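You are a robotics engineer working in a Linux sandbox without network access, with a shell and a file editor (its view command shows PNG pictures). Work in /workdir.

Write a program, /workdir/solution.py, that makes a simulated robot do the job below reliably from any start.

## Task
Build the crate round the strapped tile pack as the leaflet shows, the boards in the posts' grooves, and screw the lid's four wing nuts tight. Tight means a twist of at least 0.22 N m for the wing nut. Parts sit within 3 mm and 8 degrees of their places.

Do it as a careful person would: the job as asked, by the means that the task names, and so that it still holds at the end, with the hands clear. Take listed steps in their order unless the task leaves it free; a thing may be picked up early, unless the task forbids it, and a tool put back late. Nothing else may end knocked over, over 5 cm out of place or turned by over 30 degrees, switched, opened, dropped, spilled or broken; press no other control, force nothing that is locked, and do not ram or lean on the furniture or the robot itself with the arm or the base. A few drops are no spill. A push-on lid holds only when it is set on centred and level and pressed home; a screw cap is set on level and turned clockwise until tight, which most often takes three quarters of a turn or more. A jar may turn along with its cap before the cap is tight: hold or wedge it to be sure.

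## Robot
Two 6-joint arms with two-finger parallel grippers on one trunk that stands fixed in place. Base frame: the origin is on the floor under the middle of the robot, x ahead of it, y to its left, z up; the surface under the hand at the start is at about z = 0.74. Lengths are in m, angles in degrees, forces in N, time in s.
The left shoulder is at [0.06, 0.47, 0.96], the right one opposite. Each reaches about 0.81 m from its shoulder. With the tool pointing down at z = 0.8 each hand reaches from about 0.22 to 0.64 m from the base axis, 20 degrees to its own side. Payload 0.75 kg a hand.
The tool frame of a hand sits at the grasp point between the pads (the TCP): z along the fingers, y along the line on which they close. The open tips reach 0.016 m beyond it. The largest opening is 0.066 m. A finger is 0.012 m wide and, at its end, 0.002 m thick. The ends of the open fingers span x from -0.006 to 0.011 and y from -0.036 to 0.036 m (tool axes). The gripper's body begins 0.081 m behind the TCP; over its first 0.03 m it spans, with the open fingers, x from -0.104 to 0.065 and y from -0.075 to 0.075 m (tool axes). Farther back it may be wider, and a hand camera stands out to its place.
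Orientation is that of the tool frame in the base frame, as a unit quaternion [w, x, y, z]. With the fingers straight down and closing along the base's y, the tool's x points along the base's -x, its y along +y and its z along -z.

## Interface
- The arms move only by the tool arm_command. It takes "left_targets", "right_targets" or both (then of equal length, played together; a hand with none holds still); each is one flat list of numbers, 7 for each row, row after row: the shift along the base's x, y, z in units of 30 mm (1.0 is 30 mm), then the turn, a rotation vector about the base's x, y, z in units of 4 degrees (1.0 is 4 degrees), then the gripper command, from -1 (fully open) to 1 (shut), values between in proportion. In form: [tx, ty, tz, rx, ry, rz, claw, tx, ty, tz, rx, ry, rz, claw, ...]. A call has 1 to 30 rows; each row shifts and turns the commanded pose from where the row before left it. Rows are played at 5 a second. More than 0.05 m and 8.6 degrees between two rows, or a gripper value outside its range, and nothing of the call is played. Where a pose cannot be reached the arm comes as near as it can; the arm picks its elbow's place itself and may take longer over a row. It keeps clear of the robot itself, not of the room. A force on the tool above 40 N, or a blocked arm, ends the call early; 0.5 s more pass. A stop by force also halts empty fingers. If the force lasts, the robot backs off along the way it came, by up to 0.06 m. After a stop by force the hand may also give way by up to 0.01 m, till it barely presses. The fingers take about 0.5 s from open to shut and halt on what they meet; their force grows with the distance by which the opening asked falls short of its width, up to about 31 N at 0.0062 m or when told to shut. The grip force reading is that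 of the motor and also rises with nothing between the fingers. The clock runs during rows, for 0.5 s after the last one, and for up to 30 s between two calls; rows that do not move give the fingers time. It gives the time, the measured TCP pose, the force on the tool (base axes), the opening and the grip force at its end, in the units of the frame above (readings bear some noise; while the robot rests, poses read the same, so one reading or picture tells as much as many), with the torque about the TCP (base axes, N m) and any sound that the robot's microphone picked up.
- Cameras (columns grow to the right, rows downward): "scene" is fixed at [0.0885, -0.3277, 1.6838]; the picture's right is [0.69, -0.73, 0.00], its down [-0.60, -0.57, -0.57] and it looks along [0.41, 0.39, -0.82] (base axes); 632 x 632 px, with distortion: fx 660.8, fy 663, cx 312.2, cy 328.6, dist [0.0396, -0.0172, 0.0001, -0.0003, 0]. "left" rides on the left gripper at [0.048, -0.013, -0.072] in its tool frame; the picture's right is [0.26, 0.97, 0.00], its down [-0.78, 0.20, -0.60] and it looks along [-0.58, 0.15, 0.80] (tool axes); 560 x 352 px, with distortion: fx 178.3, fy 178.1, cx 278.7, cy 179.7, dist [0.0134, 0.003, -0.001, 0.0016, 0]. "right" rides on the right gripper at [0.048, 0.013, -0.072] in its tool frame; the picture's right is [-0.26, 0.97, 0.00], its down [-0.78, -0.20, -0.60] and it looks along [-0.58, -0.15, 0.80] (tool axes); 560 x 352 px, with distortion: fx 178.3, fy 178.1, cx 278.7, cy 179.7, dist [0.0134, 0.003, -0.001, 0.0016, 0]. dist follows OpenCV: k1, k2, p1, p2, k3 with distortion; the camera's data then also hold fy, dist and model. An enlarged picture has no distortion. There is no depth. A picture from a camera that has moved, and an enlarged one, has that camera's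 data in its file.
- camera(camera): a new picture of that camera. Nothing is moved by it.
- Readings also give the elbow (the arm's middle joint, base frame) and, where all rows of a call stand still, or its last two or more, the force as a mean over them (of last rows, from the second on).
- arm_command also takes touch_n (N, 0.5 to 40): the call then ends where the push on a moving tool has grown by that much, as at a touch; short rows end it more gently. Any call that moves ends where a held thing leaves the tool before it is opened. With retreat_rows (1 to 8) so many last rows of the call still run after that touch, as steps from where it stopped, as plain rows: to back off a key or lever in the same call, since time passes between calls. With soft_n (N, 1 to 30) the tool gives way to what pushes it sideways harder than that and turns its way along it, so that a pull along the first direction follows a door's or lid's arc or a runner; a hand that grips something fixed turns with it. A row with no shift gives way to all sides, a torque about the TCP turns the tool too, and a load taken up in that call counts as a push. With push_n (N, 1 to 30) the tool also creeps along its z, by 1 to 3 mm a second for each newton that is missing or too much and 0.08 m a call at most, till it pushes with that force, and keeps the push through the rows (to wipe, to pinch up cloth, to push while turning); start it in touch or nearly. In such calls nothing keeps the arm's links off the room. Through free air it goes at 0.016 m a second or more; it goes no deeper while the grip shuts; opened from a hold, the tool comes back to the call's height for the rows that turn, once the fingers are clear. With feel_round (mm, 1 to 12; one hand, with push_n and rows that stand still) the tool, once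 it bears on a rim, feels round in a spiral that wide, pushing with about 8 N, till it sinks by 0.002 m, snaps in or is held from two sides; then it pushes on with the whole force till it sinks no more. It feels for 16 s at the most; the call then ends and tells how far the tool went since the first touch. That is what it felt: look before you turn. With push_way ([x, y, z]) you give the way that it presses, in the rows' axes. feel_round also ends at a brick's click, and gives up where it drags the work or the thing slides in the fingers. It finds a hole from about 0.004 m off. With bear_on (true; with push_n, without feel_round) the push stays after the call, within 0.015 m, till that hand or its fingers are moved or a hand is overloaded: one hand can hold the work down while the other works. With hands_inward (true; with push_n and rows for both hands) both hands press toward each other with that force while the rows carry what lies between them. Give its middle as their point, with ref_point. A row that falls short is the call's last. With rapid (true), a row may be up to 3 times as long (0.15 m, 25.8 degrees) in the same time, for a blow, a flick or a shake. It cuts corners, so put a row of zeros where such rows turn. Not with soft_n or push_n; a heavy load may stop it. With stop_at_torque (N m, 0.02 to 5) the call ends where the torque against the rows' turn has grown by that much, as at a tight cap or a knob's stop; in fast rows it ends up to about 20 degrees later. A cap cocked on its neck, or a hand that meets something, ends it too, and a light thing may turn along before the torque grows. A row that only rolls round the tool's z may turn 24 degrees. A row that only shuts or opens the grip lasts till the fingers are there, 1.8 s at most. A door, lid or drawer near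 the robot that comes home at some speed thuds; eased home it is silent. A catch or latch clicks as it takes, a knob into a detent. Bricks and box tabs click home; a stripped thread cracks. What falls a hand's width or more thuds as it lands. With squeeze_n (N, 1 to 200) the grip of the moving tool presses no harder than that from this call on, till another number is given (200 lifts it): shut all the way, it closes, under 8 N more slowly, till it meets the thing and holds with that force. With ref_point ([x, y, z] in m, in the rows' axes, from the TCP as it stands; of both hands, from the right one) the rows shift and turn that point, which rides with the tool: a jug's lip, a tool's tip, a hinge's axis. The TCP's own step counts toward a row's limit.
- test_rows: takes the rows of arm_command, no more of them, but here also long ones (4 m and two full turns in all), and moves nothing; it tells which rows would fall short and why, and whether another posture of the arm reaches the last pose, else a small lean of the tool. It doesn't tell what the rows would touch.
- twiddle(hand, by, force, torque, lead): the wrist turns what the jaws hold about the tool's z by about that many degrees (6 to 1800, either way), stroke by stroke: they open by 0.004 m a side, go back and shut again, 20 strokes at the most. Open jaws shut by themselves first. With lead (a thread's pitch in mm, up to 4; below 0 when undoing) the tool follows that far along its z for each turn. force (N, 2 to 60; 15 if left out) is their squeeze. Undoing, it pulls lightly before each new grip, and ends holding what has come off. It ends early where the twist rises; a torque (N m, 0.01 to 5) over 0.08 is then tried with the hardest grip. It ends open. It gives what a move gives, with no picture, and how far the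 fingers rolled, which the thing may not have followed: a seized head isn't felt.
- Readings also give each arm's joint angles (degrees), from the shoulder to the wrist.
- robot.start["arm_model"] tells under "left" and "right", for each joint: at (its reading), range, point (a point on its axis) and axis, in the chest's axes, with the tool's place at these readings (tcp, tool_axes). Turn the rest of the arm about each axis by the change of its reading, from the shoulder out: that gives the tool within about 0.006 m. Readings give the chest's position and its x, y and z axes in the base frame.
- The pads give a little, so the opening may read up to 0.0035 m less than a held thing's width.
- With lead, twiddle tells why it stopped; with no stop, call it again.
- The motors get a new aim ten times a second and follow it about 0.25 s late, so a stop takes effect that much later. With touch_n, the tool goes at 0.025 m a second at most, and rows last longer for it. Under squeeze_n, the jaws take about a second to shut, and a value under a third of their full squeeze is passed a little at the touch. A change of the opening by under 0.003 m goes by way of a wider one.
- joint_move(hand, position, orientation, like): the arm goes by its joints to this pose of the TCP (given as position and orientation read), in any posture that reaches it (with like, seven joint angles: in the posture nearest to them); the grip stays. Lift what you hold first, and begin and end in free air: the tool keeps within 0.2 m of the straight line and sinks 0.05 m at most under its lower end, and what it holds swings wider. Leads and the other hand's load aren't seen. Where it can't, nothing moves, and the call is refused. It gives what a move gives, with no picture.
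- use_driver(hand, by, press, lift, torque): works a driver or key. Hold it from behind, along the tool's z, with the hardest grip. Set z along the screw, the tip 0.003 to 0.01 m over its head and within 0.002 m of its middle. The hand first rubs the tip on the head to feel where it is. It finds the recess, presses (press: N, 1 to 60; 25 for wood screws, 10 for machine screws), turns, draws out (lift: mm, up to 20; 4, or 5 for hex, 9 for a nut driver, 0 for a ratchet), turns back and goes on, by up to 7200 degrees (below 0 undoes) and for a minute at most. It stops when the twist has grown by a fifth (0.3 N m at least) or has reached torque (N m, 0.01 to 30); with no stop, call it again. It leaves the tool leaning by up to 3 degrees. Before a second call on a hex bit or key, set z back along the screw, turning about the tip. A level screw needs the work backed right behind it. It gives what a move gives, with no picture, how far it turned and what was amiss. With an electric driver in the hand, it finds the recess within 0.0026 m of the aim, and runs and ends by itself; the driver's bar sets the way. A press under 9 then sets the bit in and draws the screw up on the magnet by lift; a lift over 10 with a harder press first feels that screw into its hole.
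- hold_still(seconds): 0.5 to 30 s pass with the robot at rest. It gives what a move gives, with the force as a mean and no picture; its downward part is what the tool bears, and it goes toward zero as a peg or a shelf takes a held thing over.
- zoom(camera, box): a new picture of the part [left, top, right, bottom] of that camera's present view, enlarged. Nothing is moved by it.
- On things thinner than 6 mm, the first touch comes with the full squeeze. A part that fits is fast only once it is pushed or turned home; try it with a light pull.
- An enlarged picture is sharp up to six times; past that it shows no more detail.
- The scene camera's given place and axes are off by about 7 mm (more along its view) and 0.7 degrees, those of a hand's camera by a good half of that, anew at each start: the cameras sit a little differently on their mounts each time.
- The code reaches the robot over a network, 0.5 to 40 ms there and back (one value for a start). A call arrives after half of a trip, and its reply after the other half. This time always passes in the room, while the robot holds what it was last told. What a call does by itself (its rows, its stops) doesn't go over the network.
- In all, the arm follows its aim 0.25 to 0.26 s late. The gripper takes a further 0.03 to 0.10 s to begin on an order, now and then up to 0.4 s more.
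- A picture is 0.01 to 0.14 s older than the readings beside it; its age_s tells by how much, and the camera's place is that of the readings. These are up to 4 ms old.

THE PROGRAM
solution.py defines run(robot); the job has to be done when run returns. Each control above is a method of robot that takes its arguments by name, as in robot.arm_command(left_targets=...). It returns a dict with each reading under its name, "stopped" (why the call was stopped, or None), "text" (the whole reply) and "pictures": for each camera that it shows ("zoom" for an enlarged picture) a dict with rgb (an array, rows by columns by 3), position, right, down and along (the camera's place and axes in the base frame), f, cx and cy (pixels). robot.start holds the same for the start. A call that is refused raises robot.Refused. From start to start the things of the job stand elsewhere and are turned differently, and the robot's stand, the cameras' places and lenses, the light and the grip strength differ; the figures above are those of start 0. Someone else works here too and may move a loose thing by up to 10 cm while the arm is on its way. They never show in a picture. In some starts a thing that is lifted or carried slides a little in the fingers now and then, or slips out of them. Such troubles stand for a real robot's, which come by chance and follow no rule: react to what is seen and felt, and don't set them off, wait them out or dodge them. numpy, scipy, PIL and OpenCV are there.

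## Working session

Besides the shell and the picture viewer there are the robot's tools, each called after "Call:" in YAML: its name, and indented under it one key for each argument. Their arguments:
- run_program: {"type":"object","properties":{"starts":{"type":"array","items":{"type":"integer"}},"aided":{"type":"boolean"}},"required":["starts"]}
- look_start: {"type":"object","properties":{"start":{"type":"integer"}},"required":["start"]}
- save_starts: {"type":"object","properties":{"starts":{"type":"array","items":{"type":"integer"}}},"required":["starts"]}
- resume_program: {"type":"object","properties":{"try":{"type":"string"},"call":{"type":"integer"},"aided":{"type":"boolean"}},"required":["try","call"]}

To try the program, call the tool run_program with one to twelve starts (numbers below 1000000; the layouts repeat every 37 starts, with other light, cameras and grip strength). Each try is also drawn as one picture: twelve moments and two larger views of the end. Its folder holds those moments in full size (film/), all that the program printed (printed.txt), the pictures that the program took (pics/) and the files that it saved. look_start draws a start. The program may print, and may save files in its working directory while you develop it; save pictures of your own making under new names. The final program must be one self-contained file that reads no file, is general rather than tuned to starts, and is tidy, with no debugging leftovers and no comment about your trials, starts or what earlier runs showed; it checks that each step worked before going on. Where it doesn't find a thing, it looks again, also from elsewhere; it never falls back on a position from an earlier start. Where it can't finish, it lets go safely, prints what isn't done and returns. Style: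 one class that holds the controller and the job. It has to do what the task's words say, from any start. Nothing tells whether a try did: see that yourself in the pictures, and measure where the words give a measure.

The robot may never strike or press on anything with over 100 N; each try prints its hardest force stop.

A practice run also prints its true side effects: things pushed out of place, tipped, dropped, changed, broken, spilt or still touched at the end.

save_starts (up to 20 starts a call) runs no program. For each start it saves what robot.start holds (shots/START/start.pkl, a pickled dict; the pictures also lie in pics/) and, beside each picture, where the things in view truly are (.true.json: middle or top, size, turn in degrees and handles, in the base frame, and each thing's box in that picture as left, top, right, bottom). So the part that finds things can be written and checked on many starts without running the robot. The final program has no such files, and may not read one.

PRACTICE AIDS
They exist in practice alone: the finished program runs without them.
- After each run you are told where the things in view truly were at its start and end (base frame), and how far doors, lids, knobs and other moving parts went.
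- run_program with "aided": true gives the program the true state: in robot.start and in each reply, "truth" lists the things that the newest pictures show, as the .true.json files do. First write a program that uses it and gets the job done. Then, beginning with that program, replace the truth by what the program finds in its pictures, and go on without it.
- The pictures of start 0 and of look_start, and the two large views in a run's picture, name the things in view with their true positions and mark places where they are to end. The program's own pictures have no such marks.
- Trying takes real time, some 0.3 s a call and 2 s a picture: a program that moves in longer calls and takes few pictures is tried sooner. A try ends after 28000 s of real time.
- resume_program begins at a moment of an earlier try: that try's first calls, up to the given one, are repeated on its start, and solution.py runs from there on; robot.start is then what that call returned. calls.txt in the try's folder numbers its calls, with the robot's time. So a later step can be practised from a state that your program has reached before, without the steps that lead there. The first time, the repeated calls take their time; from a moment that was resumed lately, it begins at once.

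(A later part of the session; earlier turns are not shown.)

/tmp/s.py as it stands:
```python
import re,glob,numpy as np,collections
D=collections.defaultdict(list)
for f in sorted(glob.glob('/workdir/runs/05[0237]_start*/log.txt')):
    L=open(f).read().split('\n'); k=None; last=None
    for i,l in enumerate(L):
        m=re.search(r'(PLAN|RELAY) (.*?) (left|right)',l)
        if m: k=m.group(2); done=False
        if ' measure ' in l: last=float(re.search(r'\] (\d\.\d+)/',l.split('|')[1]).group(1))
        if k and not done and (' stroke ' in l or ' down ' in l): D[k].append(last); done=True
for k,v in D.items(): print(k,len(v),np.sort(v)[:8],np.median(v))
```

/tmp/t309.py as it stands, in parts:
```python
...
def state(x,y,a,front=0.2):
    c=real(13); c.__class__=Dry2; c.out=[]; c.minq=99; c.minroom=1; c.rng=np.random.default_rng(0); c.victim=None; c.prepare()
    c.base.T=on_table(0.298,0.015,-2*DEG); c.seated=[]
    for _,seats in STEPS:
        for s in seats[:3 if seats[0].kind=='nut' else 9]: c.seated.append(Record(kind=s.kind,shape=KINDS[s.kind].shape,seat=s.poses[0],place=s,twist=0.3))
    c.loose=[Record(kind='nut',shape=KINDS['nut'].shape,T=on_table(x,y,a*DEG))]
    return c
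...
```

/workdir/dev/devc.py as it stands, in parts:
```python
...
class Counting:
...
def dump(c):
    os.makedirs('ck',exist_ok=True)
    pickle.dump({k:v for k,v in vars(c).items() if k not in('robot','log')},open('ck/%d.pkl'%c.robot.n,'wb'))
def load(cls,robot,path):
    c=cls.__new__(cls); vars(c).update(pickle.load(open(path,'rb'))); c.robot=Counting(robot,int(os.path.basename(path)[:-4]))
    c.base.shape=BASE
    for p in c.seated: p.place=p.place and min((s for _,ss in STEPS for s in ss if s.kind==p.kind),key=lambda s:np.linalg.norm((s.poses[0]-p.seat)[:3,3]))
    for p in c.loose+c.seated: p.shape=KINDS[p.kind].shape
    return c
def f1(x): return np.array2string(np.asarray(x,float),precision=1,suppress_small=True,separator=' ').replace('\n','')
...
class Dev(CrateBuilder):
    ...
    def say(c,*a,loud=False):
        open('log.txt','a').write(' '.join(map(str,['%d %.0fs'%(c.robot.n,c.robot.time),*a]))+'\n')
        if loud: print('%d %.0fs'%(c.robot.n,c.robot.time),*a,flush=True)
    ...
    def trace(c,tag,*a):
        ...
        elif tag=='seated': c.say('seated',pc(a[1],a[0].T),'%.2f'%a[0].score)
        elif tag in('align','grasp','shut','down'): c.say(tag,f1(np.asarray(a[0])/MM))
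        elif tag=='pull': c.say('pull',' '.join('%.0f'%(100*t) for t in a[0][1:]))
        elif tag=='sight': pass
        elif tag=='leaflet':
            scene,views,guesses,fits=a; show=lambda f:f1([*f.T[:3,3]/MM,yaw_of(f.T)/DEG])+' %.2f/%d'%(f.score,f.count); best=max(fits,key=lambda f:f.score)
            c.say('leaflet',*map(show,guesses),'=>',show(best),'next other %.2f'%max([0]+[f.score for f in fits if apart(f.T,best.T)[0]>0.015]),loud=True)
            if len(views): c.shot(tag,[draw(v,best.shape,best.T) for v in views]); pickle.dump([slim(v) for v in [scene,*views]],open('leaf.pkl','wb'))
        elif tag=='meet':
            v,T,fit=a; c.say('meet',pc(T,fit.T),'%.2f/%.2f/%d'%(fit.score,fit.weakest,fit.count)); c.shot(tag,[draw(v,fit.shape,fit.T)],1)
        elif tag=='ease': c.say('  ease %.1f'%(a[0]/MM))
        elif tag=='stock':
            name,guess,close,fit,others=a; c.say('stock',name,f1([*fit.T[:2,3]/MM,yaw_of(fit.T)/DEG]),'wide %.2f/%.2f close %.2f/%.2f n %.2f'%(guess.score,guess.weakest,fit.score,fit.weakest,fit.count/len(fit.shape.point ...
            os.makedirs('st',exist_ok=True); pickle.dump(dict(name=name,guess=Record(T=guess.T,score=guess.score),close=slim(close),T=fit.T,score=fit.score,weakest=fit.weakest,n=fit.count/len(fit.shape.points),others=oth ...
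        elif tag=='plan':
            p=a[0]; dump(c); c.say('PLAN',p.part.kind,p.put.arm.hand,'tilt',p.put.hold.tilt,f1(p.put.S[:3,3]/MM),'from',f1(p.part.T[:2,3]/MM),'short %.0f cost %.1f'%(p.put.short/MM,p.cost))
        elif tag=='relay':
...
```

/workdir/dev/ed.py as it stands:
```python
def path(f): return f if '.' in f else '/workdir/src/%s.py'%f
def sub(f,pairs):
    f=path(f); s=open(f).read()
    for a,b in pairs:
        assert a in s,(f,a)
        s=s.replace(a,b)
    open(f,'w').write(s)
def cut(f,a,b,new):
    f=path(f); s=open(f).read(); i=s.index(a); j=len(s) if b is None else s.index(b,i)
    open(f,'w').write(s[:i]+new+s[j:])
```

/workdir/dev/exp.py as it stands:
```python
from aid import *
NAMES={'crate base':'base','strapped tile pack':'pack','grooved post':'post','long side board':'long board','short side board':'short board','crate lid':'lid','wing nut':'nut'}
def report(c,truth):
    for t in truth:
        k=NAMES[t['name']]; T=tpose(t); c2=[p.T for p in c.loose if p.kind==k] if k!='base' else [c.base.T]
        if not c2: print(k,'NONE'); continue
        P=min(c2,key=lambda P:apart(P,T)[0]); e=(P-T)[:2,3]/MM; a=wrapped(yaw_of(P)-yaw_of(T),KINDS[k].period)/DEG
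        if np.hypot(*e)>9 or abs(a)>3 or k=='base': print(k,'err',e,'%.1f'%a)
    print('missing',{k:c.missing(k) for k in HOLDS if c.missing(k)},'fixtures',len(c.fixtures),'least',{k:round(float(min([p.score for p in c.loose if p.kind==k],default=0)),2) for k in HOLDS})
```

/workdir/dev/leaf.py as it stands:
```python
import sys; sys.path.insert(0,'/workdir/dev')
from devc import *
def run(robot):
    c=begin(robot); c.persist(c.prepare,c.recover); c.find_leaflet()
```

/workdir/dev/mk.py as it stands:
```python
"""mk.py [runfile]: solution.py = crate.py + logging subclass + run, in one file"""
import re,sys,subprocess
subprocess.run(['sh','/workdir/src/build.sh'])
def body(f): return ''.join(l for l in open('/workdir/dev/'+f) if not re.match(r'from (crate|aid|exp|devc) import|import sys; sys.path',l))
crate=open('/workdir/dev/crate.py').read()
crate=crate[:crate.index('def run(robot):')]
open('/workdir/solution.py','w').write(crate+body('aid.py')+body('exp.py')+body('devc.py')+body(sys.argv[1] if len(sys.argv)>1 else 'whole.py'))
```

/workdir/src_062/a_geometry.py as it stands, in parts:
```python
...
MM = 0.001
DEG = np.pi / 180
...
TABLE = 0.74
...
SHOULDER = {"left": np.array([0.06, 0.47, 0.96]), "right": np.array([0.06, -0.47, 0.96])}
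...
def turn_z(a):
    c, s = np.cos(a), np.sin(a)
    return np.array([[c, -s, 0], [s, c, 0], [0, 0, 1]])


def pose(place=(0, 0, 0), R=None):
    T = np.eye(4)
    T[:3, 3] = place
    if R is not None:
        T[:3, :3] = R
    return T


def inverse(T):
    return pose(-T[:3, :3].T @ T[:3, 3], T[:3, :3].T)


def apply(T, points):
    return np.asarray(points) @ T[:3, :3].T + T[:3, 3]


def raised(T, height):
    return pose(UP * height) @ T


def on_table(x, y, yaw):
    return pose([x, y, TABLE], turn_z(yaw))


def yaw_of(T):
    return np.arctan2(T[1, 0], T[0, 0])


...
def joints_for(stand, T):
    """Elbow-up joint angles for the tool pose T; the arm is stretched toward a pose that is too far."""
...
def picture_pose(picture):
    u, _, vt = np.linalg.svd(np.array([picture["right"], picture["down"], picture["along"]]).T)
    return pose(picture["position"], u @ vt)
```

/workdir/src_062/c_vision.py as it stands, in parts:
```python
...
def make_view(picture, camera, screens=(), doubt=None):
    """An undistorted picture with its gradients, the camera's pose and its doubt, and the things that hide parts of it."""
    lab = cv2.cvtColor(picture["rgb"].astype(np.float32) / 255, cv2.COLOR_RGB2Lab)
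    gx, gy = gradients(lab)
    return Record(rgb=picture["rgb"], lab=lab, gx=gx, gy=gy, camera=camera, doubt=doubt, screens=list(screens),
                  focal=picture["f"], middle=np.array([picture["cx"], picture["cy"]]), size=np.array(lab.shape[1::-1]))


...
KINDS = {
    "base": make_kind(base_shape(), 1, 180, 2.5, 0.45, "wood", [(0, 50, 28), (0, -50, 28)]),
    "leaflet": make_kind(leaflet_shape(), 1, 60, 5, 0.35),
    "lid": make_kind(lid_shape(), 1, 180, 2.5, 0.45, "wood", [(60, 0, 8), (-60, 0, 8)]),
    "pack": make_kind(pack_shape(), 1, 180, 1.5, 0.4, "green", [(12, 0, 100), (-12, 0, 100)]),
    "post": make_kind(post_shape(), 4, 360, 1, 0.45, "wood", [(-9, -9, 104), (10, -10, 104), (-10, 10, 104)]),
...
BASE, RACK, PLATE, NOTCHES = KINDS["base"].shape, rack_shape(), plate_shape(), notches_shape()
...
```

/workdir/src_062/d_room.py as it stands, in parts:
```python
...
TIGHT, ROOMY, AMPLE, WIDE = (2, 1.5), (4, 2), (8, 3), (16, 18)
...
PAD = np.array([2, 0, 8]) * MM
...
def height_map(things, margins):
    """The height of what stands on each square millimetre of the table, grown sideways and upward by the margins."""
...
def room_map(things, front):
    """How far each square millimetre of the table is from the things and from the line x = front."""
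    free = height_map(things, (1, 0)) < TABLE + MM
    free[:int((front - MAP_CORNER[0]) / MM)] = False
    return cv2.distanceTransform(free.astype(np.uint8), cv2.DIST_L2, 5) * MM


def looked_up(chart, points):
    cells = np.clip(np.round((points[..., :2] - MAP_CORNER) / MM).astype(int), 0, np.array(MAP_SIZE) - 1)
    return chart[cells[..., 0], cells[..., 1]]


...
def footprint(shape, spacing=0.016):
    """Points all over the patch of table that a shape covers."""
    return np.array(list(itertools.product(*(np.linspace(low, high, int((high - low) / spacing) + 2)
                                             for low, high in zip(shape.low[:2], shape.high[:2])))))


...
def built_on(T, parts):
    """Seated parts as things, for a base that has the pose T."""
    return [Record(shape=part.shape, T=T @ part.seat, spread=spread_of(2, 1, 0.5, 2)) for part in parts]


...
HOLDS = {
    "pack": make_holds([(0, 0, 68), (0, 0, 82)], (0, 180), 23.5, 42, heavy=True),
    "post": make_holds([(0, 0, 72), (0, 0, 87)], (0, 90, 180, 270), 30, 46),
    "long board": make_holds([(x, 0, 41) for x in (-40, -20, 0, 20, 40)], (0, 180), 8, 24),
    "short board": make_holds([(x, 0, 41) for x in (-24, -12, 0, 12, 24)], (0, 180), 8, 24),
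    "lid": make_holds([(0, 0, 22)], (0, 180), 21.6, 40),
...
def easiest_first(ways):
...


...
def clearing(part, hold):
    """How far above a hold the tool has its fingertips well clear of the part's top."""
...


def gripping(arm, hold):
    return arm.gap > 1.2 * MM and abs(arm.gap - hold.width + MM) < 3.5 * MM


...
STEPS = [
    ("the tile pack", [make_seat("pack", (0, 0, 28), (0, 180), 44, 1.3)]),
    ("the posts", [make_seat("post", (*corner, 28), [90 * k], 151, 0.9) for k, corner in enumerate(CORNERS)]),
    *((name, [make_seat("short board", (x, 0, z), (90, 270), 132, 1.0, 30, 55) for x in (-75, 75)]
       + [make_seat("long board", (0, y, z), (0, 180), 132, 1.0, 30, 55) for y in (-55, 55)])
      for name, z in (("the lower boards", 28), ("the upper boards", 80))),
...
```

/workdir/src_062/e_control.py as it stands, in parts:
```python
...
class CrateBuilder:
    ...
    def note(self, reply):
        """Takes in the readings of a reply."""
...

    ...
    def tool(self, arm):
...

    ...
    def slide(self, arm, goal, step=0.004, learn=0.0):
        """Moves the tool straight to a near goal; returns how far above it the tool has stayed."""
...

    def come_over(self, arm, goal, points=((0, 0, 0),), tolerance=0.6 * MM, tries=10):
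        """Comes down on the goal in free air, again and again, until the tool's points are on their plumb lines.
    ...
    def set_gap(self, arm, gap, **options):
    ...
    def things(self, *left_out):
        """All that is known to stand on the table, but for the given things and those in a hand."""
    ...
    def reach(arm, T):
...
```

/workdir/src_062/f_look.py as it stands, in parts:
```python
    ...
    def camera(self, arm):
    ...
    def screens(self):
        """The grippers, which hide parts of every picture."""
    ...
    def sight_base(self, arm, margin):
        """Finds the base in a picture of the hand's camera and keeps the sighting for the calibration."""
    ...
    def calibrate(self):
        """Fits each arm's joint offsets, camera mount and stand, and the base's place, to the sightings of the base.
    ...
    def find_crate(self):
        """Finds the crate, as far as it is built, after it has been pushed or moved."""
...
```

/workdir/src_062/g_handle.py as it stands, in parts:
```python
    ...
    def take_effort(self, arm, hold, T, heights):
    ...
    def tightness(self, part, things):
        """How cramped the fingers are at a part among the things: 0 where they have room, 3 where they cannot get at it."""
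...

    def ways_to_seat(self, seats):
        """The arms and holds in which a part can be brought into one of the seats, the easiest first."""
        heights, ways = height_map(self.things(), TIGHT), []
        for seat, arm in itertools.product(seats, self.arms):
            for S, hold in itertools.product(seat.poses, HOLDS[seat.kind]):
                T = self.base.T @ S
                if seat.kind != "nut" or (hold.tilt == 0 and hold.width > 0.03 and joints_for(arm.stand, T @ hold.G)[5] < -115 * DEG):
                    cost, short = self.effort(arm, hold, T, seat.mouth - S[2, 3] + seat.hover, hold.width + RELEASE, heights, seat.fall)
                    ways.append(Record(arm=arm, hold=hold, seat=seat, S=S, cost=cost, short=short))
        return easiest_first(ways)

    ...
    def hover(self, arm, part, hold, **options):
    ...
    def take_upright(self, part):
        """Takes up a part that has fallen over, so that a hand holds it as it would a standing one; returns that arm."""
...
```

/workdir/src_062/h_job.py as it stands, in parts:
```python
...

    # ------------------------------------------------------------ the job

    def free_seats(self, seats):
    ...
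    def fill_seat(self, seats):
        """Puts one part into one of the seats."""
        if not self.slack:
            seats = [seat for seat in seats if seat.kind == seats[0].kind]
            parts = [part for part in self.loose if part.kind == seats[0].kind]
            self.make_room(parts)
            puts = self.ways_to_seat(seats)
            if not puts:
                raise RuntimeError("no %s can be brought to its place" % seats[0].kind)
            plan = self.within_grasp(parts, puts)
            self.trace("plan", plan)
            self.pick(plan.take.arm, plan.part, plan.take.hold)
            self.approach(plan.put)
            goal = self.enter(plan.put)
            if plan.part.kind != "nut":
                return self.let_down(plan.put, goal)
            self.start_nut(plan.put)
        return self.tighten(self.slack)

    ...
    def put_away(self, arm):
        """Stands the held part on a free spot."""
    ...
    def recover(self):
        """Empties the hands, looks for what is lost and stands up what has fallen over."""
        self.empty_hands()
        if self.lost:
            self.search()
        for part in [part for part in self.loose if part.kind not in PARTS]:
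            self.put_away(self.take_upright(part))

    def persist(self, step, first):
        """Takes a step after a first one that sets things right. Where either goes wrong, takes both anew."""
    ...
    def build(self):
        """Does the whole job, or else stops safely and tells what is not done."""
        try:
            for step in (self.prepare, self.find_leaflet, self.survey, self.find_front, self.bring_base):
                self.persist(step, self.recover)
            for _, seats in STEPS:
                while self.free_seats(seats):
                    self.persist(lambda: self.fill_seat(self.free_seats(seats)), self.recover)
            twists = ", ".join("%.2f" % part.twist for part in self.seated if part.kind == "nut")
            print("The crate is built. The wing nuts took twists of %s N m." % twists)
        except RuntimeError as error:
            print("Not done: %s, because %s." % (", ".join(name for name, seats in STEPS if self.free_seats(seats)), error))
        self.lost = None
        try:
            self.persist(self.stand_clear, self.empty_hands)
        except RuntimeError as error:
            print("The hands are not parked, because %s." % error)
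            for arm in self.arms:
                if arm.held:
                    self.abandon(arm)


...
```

```bash
cd /workdir/dev; python3 - <<'E'
from ed import *
sub('h_job',[('''    # ------------------------------------------------------------ the job
''','''    def crate_faults(self, T, spare=0.0, tightest=2):
        """Whether the crate at T is against the robot, hangs far over the table's edge, or hems in a nut on the table."""
        crate, nearest = [Record(shape=BASE, T=T), *built_on(T, self.seated)], apply(T, BASE.corners)[:, 0].min()
        return nearest < max(PLATE.high[0], self.front - 0.035) + spare or any(
            self.tightness(nut, crate + self.fixtures) > max(tightest, self.tightness(nut, self.fixtures)) for nut in self.on_the_table())

    def on_the_table(self):
        return [part for part in self.loose if part.T[2, 3] < TABLE + 0.05]

    def shifting_plan(self, lid):
        """A near pose of the crate that is without faults, and an arm and a hold on the lid to slide it there; or None."""
        start, ground = self.base.T, np.pad(footprint(BASE), ((0, 0), (0, 1)))
        room, heights = room_map(self.fixtures[1:] + self.on_the_table(), 0), height_map(self.things(), TIGHT)
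        for tightest, distance, heading in itertools.product((0, 2), (0.02, 0.035, 0.05, 0.07), np.arange(16) * np.pi / 8):
            path = [pose(step * turn_z(heading)[:, 0]) @ start for step in np.linspace(0, distance, 6)]
            rooms = [looked_up(room, apply(T, ground)).min() for T in path]
            if (min(rooms[1:]) >= min(rooms[0], 3 * MM) and rooms[-1] > 3 * MM and not self.crate_faults(path[-1], 0.015, tightest)
                    and all(self.ways_to_seat([seat], path[-1]) for seat in self.free_seats(STEPS[-1][1]))):
                ways = easiest_first(Record(arm=arm, hold=hold, T=path[-1], cost=self.take_effort(arm, hold, start @ lid.seat, heights))
                                     for arm, hold in itertools.product(self.arms, HOLDS["lid"])
                                     if self.reach(arm, raised(path[-1] @ lid.seat @ hold.G, 0.045)) is not None)
                if ways:
                    return ways[0]
        return None

    def shift_crate(self, lid, plan):
        """Takes the closed crate by the handle of its lid, slides it along the table and looks where it has got to."""
        arm, hold, lid.T = plan.arm, plan.hold, self.base.T @ lid.seat
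        self.hover(arm, lid, hold)
        self.come_over(arm, raised(lid.T @ hold.G, clearing(lid, hold)), [PAD], 1.5 * MM)
        self.slide(arm, lid.T @ hold.G, 0.006)
        self.set_gap(arm, 0, squeeze_n=200)
        self.lost = self.base
        if gripping(arm, hold):
            self.slide(arm, raised(plan.T @ lid.seat @ hold.G, -MM), 0.003)
            self.base.T = plan.T
        self.set_gap(arm, hold.opening)
        self.slide(arm, raised(self.tool(arm), 0.04), 0.008)
        self.find_crate()

    def free_crate(self):
        """Slides the closed crate a little where it stands badly."""
        for lid in [part for part in self.seated if part.kind == "lid"] * 3:
            plan = self.crate_faults(self.base.T) and self.shifting_plan(lid)
            self.trace("shift", plan)
            if not plan:
                return
            self.shift_crate(lid, plan)

    # ------------------------------------------------------------ the job
'''),
('''        """Empties the hands, looks for what is lost and stands up what has fallen over."""''','''        """Empties the hands, looks for what is lost, stands up what has fallen over and frees a crate that stands badly."""'''),
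('''            self.put_away(self.take_upright(part))
''','''            self.put_away(self.take_upright(part))
        self.free_crate()
'''),
('''            twists = ", ".join("%.2f" % part.twist for part in self.seated if part.kind == "nut")
''','''            self.persist(self.stand_clear, self.recover)
            twists = ", ".join("%.2f" % part.twist for part in self.seated if part.kind == "nut")
'''),
('''            print("Not done: %s, because %s." % (", ".join(name for name, seats in STEPS if self.free_seats(seats)), error))
''','''            left = ", ".join(name for name, seats in STEPS if self.free_seats(seats))
            print("Not done: %s, because %s." % (left or "setting the crate clear of the robot", error))
'''),
('puts = self.ways_to_seat(seats)','puts = self.ways_to_seat(seats, self.base.T)')])
sub('g_handle',[('''    def ways_to_seat(self, seats):
        """The arms and holds in which a part can be brought into one of the seats, the easiest first."""
        heights, ways = height_map(self.things(), TIGHT), []
''','''    def ways_to_seat(self, seats, B):
        """The arms and holds in which a part can be brought into one of the seats of the base at B, the easiest first."""
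        heights, ways = height_map([Record(shape=BASE, T=B), *built_on(B, self.seated), *self.fixtures, *self.loose], TIGHT), []
'''),('''                T = self.base.T @ S
                if seat.kind''','''                T = B @ S
                if seat.kind''')])
sub('/workdir/dev/devc.py',[("        elif tag=='meet':","""        elif tag=='shift':
            if a[0] is not False and a[0] is not np.False_: c.say('SHIFT',f1([*c.base.T[:2,3]/MM,yaw_of(c.base.T)/DEG]),a[0] and (f1(a[0].T[:2,3]/MM),a[0].arm.hand,a[0].hold.tilt,'%.1f'%a[0].cost),loud=True)
        elif tag=='meet':""")])
open('t_shift.py','w').write('''import sys; sys.path.insert(0,'/workdir/dev')
from devc import *
def run(robot):
    c=load(Dev,robot,'/workdir/dev/1380.pkl'); c.note(robot.start)
    for k in ('prepare','find_leaflet','survey','find_front','bring_base'): setattr(c,k,lambda:None)
    find=c.find_crate
    def found():
        find(); c.say('crate at',f1([*c.base.T[:2,3]/MM,yaw_of(c.base.T)/DEG]),[(t['centre'],t['yaw'],t['tilt']) for t in c.robot.truth or [] if t['name'] in('crate base','crate lid')],loud=True)
    c.find_crate=found; c.find_crate(); c.build()
    lid=[p for p in c.seated if p.kind=='lid'][0]; T=pose([0.172-apply(c.base.T,BASE.corners)[:,0].min(),0,0])@c.base.T; H=height_map(c.things(),TIGHT)
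    c.shift_crate(lid,easiest_first(Record(arm=a,hold=h,T=T,cost=c.take_effort(a,h,c.base.T@lid.seat,H)) for a in c.arms for h in HOLDS['lid'])[0])
    c.build()
''')
E
grep -n "ways_to_seat" ../src/*.py; python3 mk.py t_shift.py
cat > /tmp/mk309.py <<'E'
import sys; sys.path.insert(0,'/tmp'); from t309 import *
import json
from PIL import Image
s=state(0.22,-0.093,57)
class F: Refused=ValueError; start=pickle.load(open('/workdir/shots/309/start.pkl','rb'))
c=Dev(Counting(F())); c.base.T=on_table(0.329,0.063,-2*DEG); c.pics=False
fs=sorted(glob.glob('/workdir/runs/062_start309/pics/*_zoom.json'),key=lambda f:int(f.split('/')[-1].split('_')[0]))[1:]
n={'left':0,'right':0}
for f in fs:
    d=json.load(open(f))
    if d['position'][2]>1.4: break
    d['rgb']=np.array(Image.open(f[:-4]+'png').convert('RGB')); arm=c.arms[int(d['position'][1]<0)]
    arm.read=joints_for(pose(SHOULDER[arm.hand]),picture_pose(d)@inverse(arm.stated_mount))
    c.snap=lambda *a:make_view(d,c.camera(arm),c.screens())
    if c.sight_base(arm,0.05 if n[arm.hand]<2 else 0.02): n[arm.hand]+=1; e=c.calibrate()
del c.snap; print(n,f1(e),f1(c.base.T[:3,3]/MM))
c.base.T,c.seated,c.loose,c.front=s.base.T,s.seated,s.loose,s.front
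c.fixtures=s.fixtures+[Record(shape=KINDS['leaflet'].shape,T=on_table(0.654,0.209,-12*DEG))]
pickle.dump({k:v for k,v in vars(c).items() if k not in('robot','pics')},open('/workdir/dev/1380.pkl','wb'))
t=time.time(); lid=[p for p in c.seated if p.kind=='lid'][0]; print(PLATE.high,c.crate_faults(c.base.T)); p=c.shifting_plan(lid); print(p and (f1(p.T[:2,3]/MM),p.arm.hand,p.hold.tilt,p.cost),time.time()-t)
E
sleep 3; python3 /tmp/mk309.py; tail -4 /workdir/runs/062_start309/calls.txt
```

```text
../src/g_handle.py:44:    def ways_to_seat(self, seats, B):
../src/h_job.py:220:                    and all(self.ways_to_seat([seat], path[-1]) for seat in self.free_seats(STEPS[-1][1]))):
../src/h_job.py:275:            puts = self.ways_to_seat(seats, self.base.T)
{'left': 11, 'right': 12} [0.9 1.4 2.1 1.4 1.8 0.5 0.7 0.8 0.8 1.1 0.9 0.9 1.  0.7 1.  2.3 1.1 0.5 0.8 1.4 1.  0.7 0.8] [330.6  62.9 740. ]
[0.18 0.6  0.84] True
('[312.1  29.1]', 'left', 0, np.float64(1.310277578658367e-05)) 0.7679722309112549
1377 1959.9 s arm_command
1378 1959.9 s zoom
1379 1960.4 s zoom
1380 1963.5 s arm_command
```

```bash
cd /workdir; ls; cat dev/t_shift.py; diff src_062/h_job.py src/h_job.py
```

```text
dev
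final_058.py
final_062.py
pics
runs
shots
solution.py
src
src_047
src_048
src_050
src_052
src_052b
src_053
src_056
src_058
src_062
start0
import sys; sys.path.insert(0,'/workdir/dev')
from devc import *
def run(robot):
    c=load(Dev,robot,'/workdir/dev/1380.pkl'); c.note(robot.start)
    for k in ('prepare','find_leaflet','survey','find_front','bring_base'): setattr(c,k,lambda:None)
    find=c.find_crate
    def found():
        find(); c.say('crate at',f1([*c.base.T[:2,3]/MM,yaw_of(c.base.T)/DEG]),[(t['centre'],t['yaw'],t['tilt']) for t in c.robot.truth or [] if t['name'] in('crate base','crate lid')],loud=True)
    c.find_crate=found; c.find_crate(); c.build()
    lid=[p for p in c.seated if p.kind=='lid'][0]; T=pose([0.172-apply(c.base.T,BASE.corners)[:,0].min(),0,0])@c.base.T; H=height_map(c.things(),TIGHT)
    c.shift_crate(lid,easiest_first(Record(arm=a,hold=h,T=T,cost=c.take_effort(a,h,c.base.T@lid.seat,H)) for a in c.arms for h in HOLDS['lid'])[0])
    c.build()
202a203,251
>     def crate_faults(self, T, spare=0.0, tightest=2):
>         """Whether the crate at T is against the robot, hangs far over the table's edge, or hems in a nut on the table."""
>         crate, nearest = [Record(shape=BASE, T=T), *built_on(T, self.seated)], apply(T, BASE.corners)[:, 0].min()
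>         return nearest < max(PLATE.high[0], self.front - 0.035) + spare or any(
>             self.tightness(nut, crate + self.fixtures) > max(tightest, self.tightness(nut, self.fixtures)) for nut in self.on_the_table())
> 
>     def on_the_table(self):
>         return [part for part in self.loose if part.T[2, 3] < TABLE + 0.05]
> 
>     def shifting_plan(self, lid):
>         """A near pose of the crate that is without faults, and an arm and a hold on the lid to slide it there; or None."""
>         start, ground = self.base.T, np.pad(footprint(BASE), ((0, 0), (0, 1)))
>         room, heights = room_map(self.fixtures[1:] + self.on_the_table(), 0), height_map(self.things(), TIGHT)
>         for tightest, distance, heading in itertools.product((0, 2), (0.02, 0.035, 0.05, 0.07), np.arange(16) * np.pi / 8):
>             path = [pose(step * turn_z(heading)[:, 0]) @ start for step in np.linspace(0, distance, 6)]
>             rooms = [looked_up(room, apply(T, ground)).min() for T in path]
>             if (min(rooms[1:]) >= min(rooms[0], 3 * MM) and rooms[-1] > 3 * MM and not self.crate_faults(path[-1], 0.015, tightest)
>                     and all(self.ways_to_seat([seat], path[-1]) for seat in self.free_seats(STEPS[-1][1]))):
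>                 ways = easiest_first(Record(arm=arm, hold=hold, T=path[-1], cost=self.take_effort(arm, hold, start @ lid.seat, heights))
>                                      for arm, hold in itertools.product(self.arms, HOLDS["lid"])
>                                      if self.reach(arm, raised(path[-1] @ lid.seat @ hold.G, 0.045)) is not None)
>                 if ways:
>                     return ways[0]
>         return None
> 
>     def shift_crate(self, lid, plan):
>         """Takes the closed crate by the handle of its lid, slides it along the table and looks where it has got to."""
>         arm, hold, lid.T = plan.arm, plan.hold, self.base.T @ lid.seat
>         self.hover(arm, lid, hold)
>         self.come_over(arm, raised(lid.T @ hold.G, clearing(lid, hold)), [PAD], 1.5 * MM)
>         self.slide(arm, lid.T @ hold.G, 0.006)
>         self.set_gap(arm, 0, squeeze_n=200)
>         self.lost = self.base
>         if gripping(arm, hold):
>             self.slide(arm, raised(plan.T @ lid.seat @ hold.G, -MM), 0.003)
>             self.base.T = plan.T
>         self.set_gap(arm, hold.opening)
>         self.slide(arm, raised(self.tool(arm), 0.04), 0.008)
>         self.find_crate()
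> 
>     def free_crate(self):
>         """Slides the closed crate a little where it stands badly."""
>         for lid in [part for part in self.seated if part.kind == "lid"] * 3:
>             plan = self.crate_faults(self.base.T) and self.shifting_plan(lid)
>             self.trace("shift", plan)
>             if not plan:
>                 return
>             self.shift_crate(lid, plan)
> 
226c275
<             puts = self.ways_to_seat(seats)
---
>             puts = self.ways_to_seat(seats, self.base.T)
264c313
<         """Empties the hands, looks for what is lost and stands up what has fallen over."""
---
>         """Empties the hands, looks for what is lost, stands up what has fallen over and frees a crate that stands badly."""
269a319
>         self.free_crate()
301a352
>             self.persist(self.stand_clear, self.recover)
305c356,357
<             print("Not done: %s, because %s." % (", ".join(name for name, seats in STEPS if self.free_seats(seats)), error))
---
>             left = ", ".join(name for name, seats in STEPS if self.free_seats(seats))
>             print("Not done: %s, because %s." % (left or "setting the crate clear of the robot", error))
```

Call:
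resume_program:
  try: "062_start309"
  call: 1380
  aided: true

```text
start 309: the program crashed; ended at 1990 s after 14 calls; force stops 0; side effects: none; picture: runs/064_start309/film.png
truly, at the start (base frame, m): crate base middle [0.329, 0.063, 0.815], turned -2.0 degrees; strapped tile pack middle [0.473, 0.458, 0.79], turned 27.0 degrees; grooved post middle [0.271, 0.513, 0.792], turned 171.0 degrees; grooved post middle [0.544, 0.116, 0.792], turned -75.0 degrees; grooved post middle [0.604, 0.518, 0.792], turned -11.0 degrees; grooved post middle [0.337, 0.328, 0.792], turned 61.0 degrees; long side board middle [0.416, 0.316, 0.774], turned -89.0 degrees; long side board middle [0.456, 0.317, 0.774], turned -89.0 degrees; long side board middle [0.496, 0.318, 0.774], turned -89.0 degrees; long side board middle [0.536, 0.319, 0.774], turned -89.0 degrees; short side board middle [0.291, -0.231, 0.774], turned 4.0 degrees; short side board middle [0.288, -0.191, 0.774], turned 4.0 degrees; short side board middle [0.285, -0.151, 0.774], turned 4.0 degrees; short side board middle [0.283, -0.111, 0.774], turned 4.0 degrees; crate lid middle [0.482, -0.165, 0.756], turned -95.0 degrees; wing nut middle [0.602, -0.218, 0.75], turned -70.0 degrees
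truly, at the end (base frame, m): crate base middle [0.301, 0.02, 0.815], turned -2.0 degrees; strapped tile pack middle [0.302, 0.02, 0.818], turned 178.0 degrees; grooved post middle [0.229, 0.078, 0.82], turned -92.0 degrees; grooved post middle [0.379, 0.071, 0.82], turned 178.0 degrees; grooved post middle [0.225, -0.031, 0.82], turned 3.0 degrees; long side board middle [0.299, -0.034, 0.846], turned 177.0 degrees; long side board middle [0.304, 0.075, 0.846], turned 177.0 degrees; long side board middle [0.3, -0.034, 0.794], turned 176.0 degrees; long side board middle [0.305, 0.074, 0.794], turned 177.0 degrees; crate lid middle [0.302, 0.02, 0.888], turned -3.0 degrees; wing nut middle [0.224, -0.032, 0.89], turned 109.0 degrees; wing nut middle [0.374, -0.038, 0.89], turned 69.0 degrees; wing nut middle [0.379, 0.072, 0.89], turned 143.0 degrees
1383 1968s crate at [298.7  13.9  -1.8] [([0.298, 0.015, 0.815], -2.0, 0), ([0.299, 0.015, 0.888], -2.0, 0)]
1383 1968s SHIFT [298.7  13.9  -1.8] ('[312.8  28.1]', 'left', 0, '0.0')
1394 1990s crate at [301.8  18.8  -2.2] [([0.301, 0.02, 0.815], -2.0, 0), ([0.302, 0.02, 0.888], -3.0, 0)]
Traceback (most recent call last):
  File "solution.py", line 2463, in run
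    c.find_crate=found; c.find_crate(); c.build()
                                        ~~~~~~~^^
  File "solution.py", line 2320, in build
    self.persist(lambda: self.fill_seat(self.free_seats(seats)), self.recover)
    ~~~~~~~~~~~~^^^^^^^^^^^^^^^^^^^^^^^^^^^^^^^^^^^^^^^^^^^^^^^^^^^^^^^^^^^^^^
  File "solution.py", line 2295, in persist
    return step()
  File "solution.py", line 2320, in <lambda>
    self.persist(lambda: self.fill_seat(self.free_seats(seats)), self.recover)
                         ~~~~~~~~~~~~~~^^^^^^^^^^^^^^^^^^^^^^^^
  File "solution.py", line 2247, in fill_seat
    plan = self.within_grasp(parts, puts)
  File "solution.py", line 2235, in within_grasp
    parts = [self.relay(detour or self.easiest_relay(options, leaning) or self.cleared_relay(options, puts))]
             ~~~~~~~~~~^^^^^^^^^^^^^^^^^^^^^^^^^^^^^^^^^^^^^^^^^^^^^^^^^^^^^^^^^^^^^^^^^^^^^^^^^^^^^^^^^^^^^
  File "solution.py", line 1667, in relay
    self.trace("relay", plan)
    ~~~~~~~~~~^^^^^^^^^^^^^^^
  File "solution.py", line 2446, in trace
    p=a[0]; dump(c); c.say('RELAY',p.part.kind,p.take.arm.hand,'tilt',p.take.hold.tilt,f1(p.part.T[:2,3]/MM),f1(p.T[:2,3]/MM),'cost %.1f'%p.cost)
            ~~~~^^^
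  File "solution.py", line 2390, in dump
    pickle.dump({k:v for k,v in vars(c).items() if k not in('robot','log')},open('ck/%d.pkl'%c.robot.n,'wb'))
    ~~~~~~~~~~~^^^^^^^^^^^^^^^^^^^^^^^^^^^^^^^^^^^^^^^^^^^^^^^^^^^^^^^^^^^^^^^^^^^^^^^^^^^^^^^^^^^^^^^^^^^^^^
AttributeError: Can't get local object 'run.<locals>.<lambda>'
```

```bash
cd /workdir/runs/064_start309; ls; tail -16 calls.txt | cut -c1-260; cd /workdir; grep -n "def slide" -A32 src/e_control.py; sed -n 252,330p src/h_job.py
```

```text
calls.txt
ck
dbg
film
film.png
log.txt
pics
printed.txt
solution.py
1379 1960.4 s zoom
1380 1963.5 s arm_command
1381 1964.3 s joint_move
1382 1968.0 s arm_command
1383 1968.0 s zoom
1384 1974.3 s arm_command
1385 1976.0 s arm_command
1386 1977.7 s arm_command
1387 1979.5 s arm_command
1388 1981.2 s arm_command
1389 1982.1 s arm_command
1390 1984.2 s arm_command
1391 1985.1 s arm_command
1392 1986.8 s arm_command
1393 1990.0 s arm_command
1394 1990.0 s zoom
124:    def slide(self, arm, goal, step=0.004, learn=0.0):
125-        """Moves the tool straight to a near goal; returns how far above it the tool has stayed."""
126-        self.follow((arm, self.straight_path(arm, goal, step)), learn=learn)
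127-        return (self.tool(arm) - goal)[2, 3]
128-
129-    def come_over(self, arm, goal, points=((0, 0, 0),), tolerance=0.6 * MM, tries=10):
130-        """Comes down on the goal in free air, again and again, until the tool's points are on their plumb lines.
131-
132-        Each time every joint first backs off through its play, so that it answers to a small correction.
133-        """
134-        distance, angle = apart(self.tool(arm), goal)
135-        if distance > 0.015 or angle > 2 * DEG:
136-            self.slide(arm, raised(goal, 0.009), 0.012, 0.8)
137-        trim, misses = arm.trim.copy(), 0
138-        for attempt in range(tries):
139-            stop = raised(goal, 0.003 * (attempt == 0 and distance > 0.008))
140-            q = joints_for(arm.stand, stop)
141-            way = q - joints_for(arm.stand, raised(stop, 0.005))
142-            ways = np.where(np.abs(way) > 0.02 * DEG, np.sign(way), 1)
143-            way = ways * np.maximum(np.abs(way), 0.12 * DEG)
144-            cycle = ((1, -1), (1.6, -1.1), (1.6, -1.1), (1.6, 0.8), (0.8, 1), (0, 1))
145-            stopped = self.send([(arm, [self.aim_for(arm, q - back * way, lead * ways) for back, lead in cycle])])
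146-            errors, allowed = apply(goal, points) - apply(self.tool(arm), points), tolerance * (1 + attempt / tries)
147-            misses += bool(stopped) or np.abs(errors).max() > 0.012
148-            if misses > 3:
149-                arm.trim = trim
150-                raise RuntimeError("the %s arm has met something" % arm.hand)
151-            if stopped:
152-                self.renew_aim(arm)
153-                continue
154-            arm.trim += np.clip(q - self.joints(arm), -2 * DEG, 2 * DEG) * max(0.35, 1 / (1 + attempt))
155-            self.trace("over", errors, pose_change(inverse(goal) @ self.tool(arm))[3:])
156-            if np.hypot(*errors.T[:2]).max() < allowed and np.abs(errors[:, 2]).max() < 1.5 * MM + allowed:
    # ------------------------------------------------------------ the job

    def free_seats(self, seats):
        return without(seats, *(part.place for part in self.seated))

    def within_grasp(self, parts, puts):
        """A plan to take one of the parts straight to a seat; first stands one elsewhere if that makes it much easier."""
        for _ in range(3):
            options = self.takeable(parts)
            plan = self.direct_plan(options, puts)
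            detour = self.easiest_relay(options, puts, limit=plan.take.cost + plan.put.cost - 0.5 if plan else np.inf)
            if plan and not detour:
                return plan
            leaning = [Record(arm=puts[0].arm, hold=hold, cost=hold.cost) for hold in HOLDS[parts[0].kind] if hold.tilt in (30, 60)]
            parts = [self.relay(detour or self.easiest_relay(options, leaning) or self.cleared_relay(options, puts))]
        raise RuntimeError("the %s is out of reach" % parts[0].kind)

    def fill_seat(self, seats):
        """Puts one part into one of the seats."""
        if not self.slack:
            seats = [seat for seat in seats if seat.kind == seats[0].kind]
            parts = [part for part in self.loose if part.kind == seats[0].kind]
            self.make_room(parts)
            puts = self.ways_to_seat(seats, self.base.T)
            if not puts:
                raise RuntimeError("no %s can be brought to its place" % seats[0].kind)
            plan = self.within_grasp(parts, puts)
            self.trace("plan", plan)
            self.pick(plan.take.arm, plan.part, plan.take.hold)
            self.approach(plan.put)
            goal = self.enter(plan.put)
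            if plan.part.kind != "nut":
                return self.let_down(plan.put, goal)
            self.start_nut(plan.put)
        return self.tighten(self.slack)

    def prepare(self):
        self.scan_for_base()
        self.learn_arms()

    def put_away(self, arm):
        """Stands the held part on a free spot."""
        self.rise(arm)
        hold = Record(**{**vars(arm.hold), "G": raised(standing_hold(arm), 0.008)})
        plan = self.relay_plan(arm.held, [Record(arm=arm, hold=hold, cost=0)], self.things())
        if plan is None:
            raise RuntimeError("there is no room to put the %s down" % arm.held.kind)
        self.set_down(arm, plan.T)

    def empty_hands(self):
        """Stands held parts on free spots. Fingers that carry no part open before anything moves."""
        for arm in self.arms:
            if arm.claw == 1 and not arm.held:
                self.set_gap(arm, arm.gap + 0.02)
        if self.lost is self.base:
            self.find_crate()
        for arm in self.arms:
            if arm.held:
                self.put_away(arm)

    def recover(self):
        """Empties the hands, looks for what is lost, stands up what has fallen over and frees a crate that stands badly."""
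        self.empty_hands()
        if self.lost:
            self.search()
        for part in [part for part in self.loose if part.kind not in PARTS]:
            self.put_away(self.take_upright(part))
        self.free_crate()

    def persist(self, step, first):
        """Takes a step after a first one that sets things right. Where either goes wrong, takes both anew."""
        for _ in range(7):
            try:
                first()
                return step()
            except (RuntimeError, ValueError, IndexError, cv2.error, self.robot.Refused) as error:
                self.trace("trouble", error)
                print("A step is broken off, because %s." % error)
                trouble = error
```

```bash
cd /workdir; sed -n 60,123p src/e_control.py; grep -n "def drag\|def slide_base\|def push_base\|def bring_base\|def move_base" -A34 src/h_job.py | head -90; cat runs/064_start309/log.txt | tail -8 | cut -c1-220
```

```text
            distance, angle = np.max([apart(a, b) for a, b in zip(last, goals)], axis=0)
            parts = int(max(distance / 0.049, angle / turn_limit)) + 1
            steps += [[between(a, b, (i + 1) / parts) for a, b in zip(last, goals)] for i in range(parts)]
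            last = goals
        for first in range(0, len(steps), 30):
            targets = {arm.hand + "_targets": [] for arm in arms}
            for step in steps[first:first + 30]:
                for arm, T in zip(arms, step):
                    turn = rotation_vector(T[:3, :3] @ arm.aim[:3, :3].T)
                    targets[arm.hand + "_targets"] += np.r_[(T - arm.aim)[:3, 3] / 0.03, turn / (4 * DEG), arm.claw].tolist()
                    arm.aim = T
            stopped = self.note(self.robot.arm_command(**targets, **options))["stopped"]
            if stopped:
                self.trace("stopped", stopped)
                for arm in self.arms:
                    arm.aim, arm.aim_known = self.aim_for(arm, self.joints(arm), 0), False
                return stopped
        return None

    @staticmethod
    def aim_for(arm, q, ways):
        """The aim that brings the joints to q when each comes there the given way."""
        sag, play = sag_and_play(q)
        return tool_at(pose(SHOULDER[arm.hand]), q - arm.offsets + arm.trim + sag + ways * play)

    def renew_aim(self, arm):
        """Sets the robot's aim outright, in free air, so that it is known again. Where that is refused, the estimate stays."""
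        aim = self.aim_for(arm, self.joints(arm), 0)
        turn = rotation_vector(aim[:3, :3])
        half = np.linalg.norm(turn) / 2
        with contextlib.suppress(self.robot.Refused):
            self.note(self.robot.joint_move(hand=arm.hand, position=aim[:3, 3].tolist(),
                                            orientation=np.r_[np.cos(half), unit(turn) * np.sin(half)].tolist(),
                                            like=np.insert(arm.read * JOINT_SIGNS[arm.hand] / DEG, 2, 0).tolist()))
            arm.aim, arm.aim_known = aim, True

    def follow(self, *paths, learn=0.5, **options):
        """Moves arms along paths of joint angles, with the aim led ahead against friction."""
        moves = []
        for arm, path in paths:
            path = np.vstack([self.joints(arm), path])
            steps = np.diff(path, axis=0)
            ways = np.sign(steps) * (np.abs(steps).sum(0) > 0.05 * DEG)
            for k in range(1, len(ways)):
                ways[k] = np.where(ways[k] == 0, ways[k - 1], ways[k])
            moves.append((arm, [self.aim_for(arm, q, way) for q, way in zip(path, np.vstack([ways[:1], ways]))]))
        stopped = self.send(moves, **options)
        for arm, path in paths:
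            if not stopped and arm.aim_known:
                arm.trim += learn * np.clip(path[-1] - self.joints(arm), -2 * DEG, 2 * DEG)
        return stopped

    def straight_path(self, arm, goal, step=0.025, start=None):
        start = self.tool(arm) if start is None else start
        distance, angle = apart(start, goal)
        count = int(np.ceil(max(distance / step, angle / (6.5 * DEG), 1e-3)))
        return [joints_for(arm.stand, between(start, goal, (k + 1) / count)) for k in range(count)]

    @staticmethod
    def joint_path(arm, start, goal, step):
        poses = [tool_at(arm.stand, q) for q in np.linspace(start, goal, 9)]
        distance, angle = np.max([apart(a, b) for a, b in zip(poses, poses[1:])], axis=0) * 8
        return list(np.linspace(start, goal, int(np.ceil(max(distance, angle * 0.32, abs(goal - start)[2] * 0.25) / step)) + 1)[1:])

169:    def slide_base(self, path, pinches):
170-        """Takes the base by two of its rods and slides it along the path."""
171-        for k, way in enumerate(pinches):
172-            self.hover(way.arm, self.base, way.hold, other_yields=k == 0)
173-        for way in pinches:
174-            self.grasp(way.arm, self.base, way.hold)
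175-        self.follow(*((way.arm, way.joints[1:]) for way in pinches), learn=0)
176-        self.base.T = path[-1]
177-        for way in pinches:
178-            self.set_gap(way.arm, way.hold.opening)
179-        for way in pinches:
180-            self.slide(way.arm, raised(self.tool(way.arm), 0.04), 0.008)
181-        for way in pinches:
182-            self.refit(way.arm, self.base)
183-
184:    def bring_base(self):
185-        """Slides the base to where the hands can work on all of it, and first stands aside what it would hit or hem in."""
186-        for way in self.ways_to_station()[::10]:
187-            pinches = len(way.path) > 1 and self.pinches_for(way.path)
188-            if pinches is not None:
189-                break
190-        else:
191-            raise RuntimeError("there is no way to bring the base into reach")
192-        self.trace("station", way, pinches)
193-        crate = Record(shape=CRATE, T=way.path[-1])
194-        taken = [crate, *(Record(shape=BASE, T=T) for T in way.path)]
195-        later = [part for part in without(self.loose, *way.hits) if part.kind not in ("pack", "post")]
196-        parts = way.hits + [part for part in later if self.tightness(part, [crate, *self.fixtures]) > self.tightness(part, self.fixtures)]
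197-        while parts:
198-            self.make_room(parts, taken)
199-            parts = without(parts, self.relay(self.easiest_relay(self.takeable(parts), taken=taken)))
200-        if pinches:
201-            self.slide_base(way.path, pinches)
202-
203-    def crate_faults(self, T, spare=0.0, tightest=2):
204-        """Whether the crate at T is against the robot, hangs far over the table's edge, or hems in a nut on the table."""
205-        crate, nearest = [Record(shape=BASE, T=T), *built_on(T, self.seated)], apply(T, BASE.corners)[:, 0].min()
206-        return nearest < max(PLATE.high[0], self.front - 0.035) + spare or any(
207-            self.tightness(nut, crate + self.fixtures) > max(tightest, self.tightness(nut, self.fixtures)) for nut in self.on_the_table())
208-
209-    def on_the_table(self):
210-        return [part for part in self.loose if part.T[2, 3] < TABLE + 0.05]
211-
212-    def shifting_plan(self, lid):
213-        """A near pose of the crate that is without faults, and an arm and a hold on the lid to slide it there; or None."""
214-        start, ground = self.base.T, np.pad(footprint(BASE), ((0, 0), (0, 1)))
215-        room, heights = room_map(self.fixtures[1:] + self.on_the_table(), 0), height_map(self.things(), TIGHT)
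216-        for tightest, distance, heading in itertools.product((0, 2), (0.02, 0.035, 0.05, 0.07), np.arange(16) * np.pi / 8):
217-            path = [pose(step * turn_z(heading)[:, 0]) @ start for step in np.linspace(0, distance, 6)]
218-            rooms = [looked_up(room, apply(T, ground)).min() for T in path]
1383 1968s refit base [ 0.7 -1.   0.5][-0.2  0.2  0.2] 0.45/0.30/1198
1383 1968s crate at [298.7  13.9  -1.8] [([0.298, 0.015, 0.815], -2.0, 0), ([0.299, 0.015, 0.888], -2.0, 0)]
1383 1968s SHIFT [298.7  13.9  -1.8] ('[312.8  28.1]', 'left', 0, '0.0')
1385 1976s   over [[ 0.2  1.2 -3.8]] [-0.1 -0.1 -0.1]
1386 1978s   over [[ 0.9 -0.7  3.4]] [-0.   0.1 -0.2]
1387 1980s   over [[-0.3 -0.1 -2.5]] [ 0.   0.2 -0.2]
1394 1990s refit base [-10.7  -9.6   0.8][-0.2  0.2 -0.4] 0.43/0.28/1209
1394 1990s crate at [301.8  18.8  -2.2] [([0.301, 0.02, 0.815], -2.0, 0), ([0.302, 0.02, 0.888], -3.0, 0)]
```

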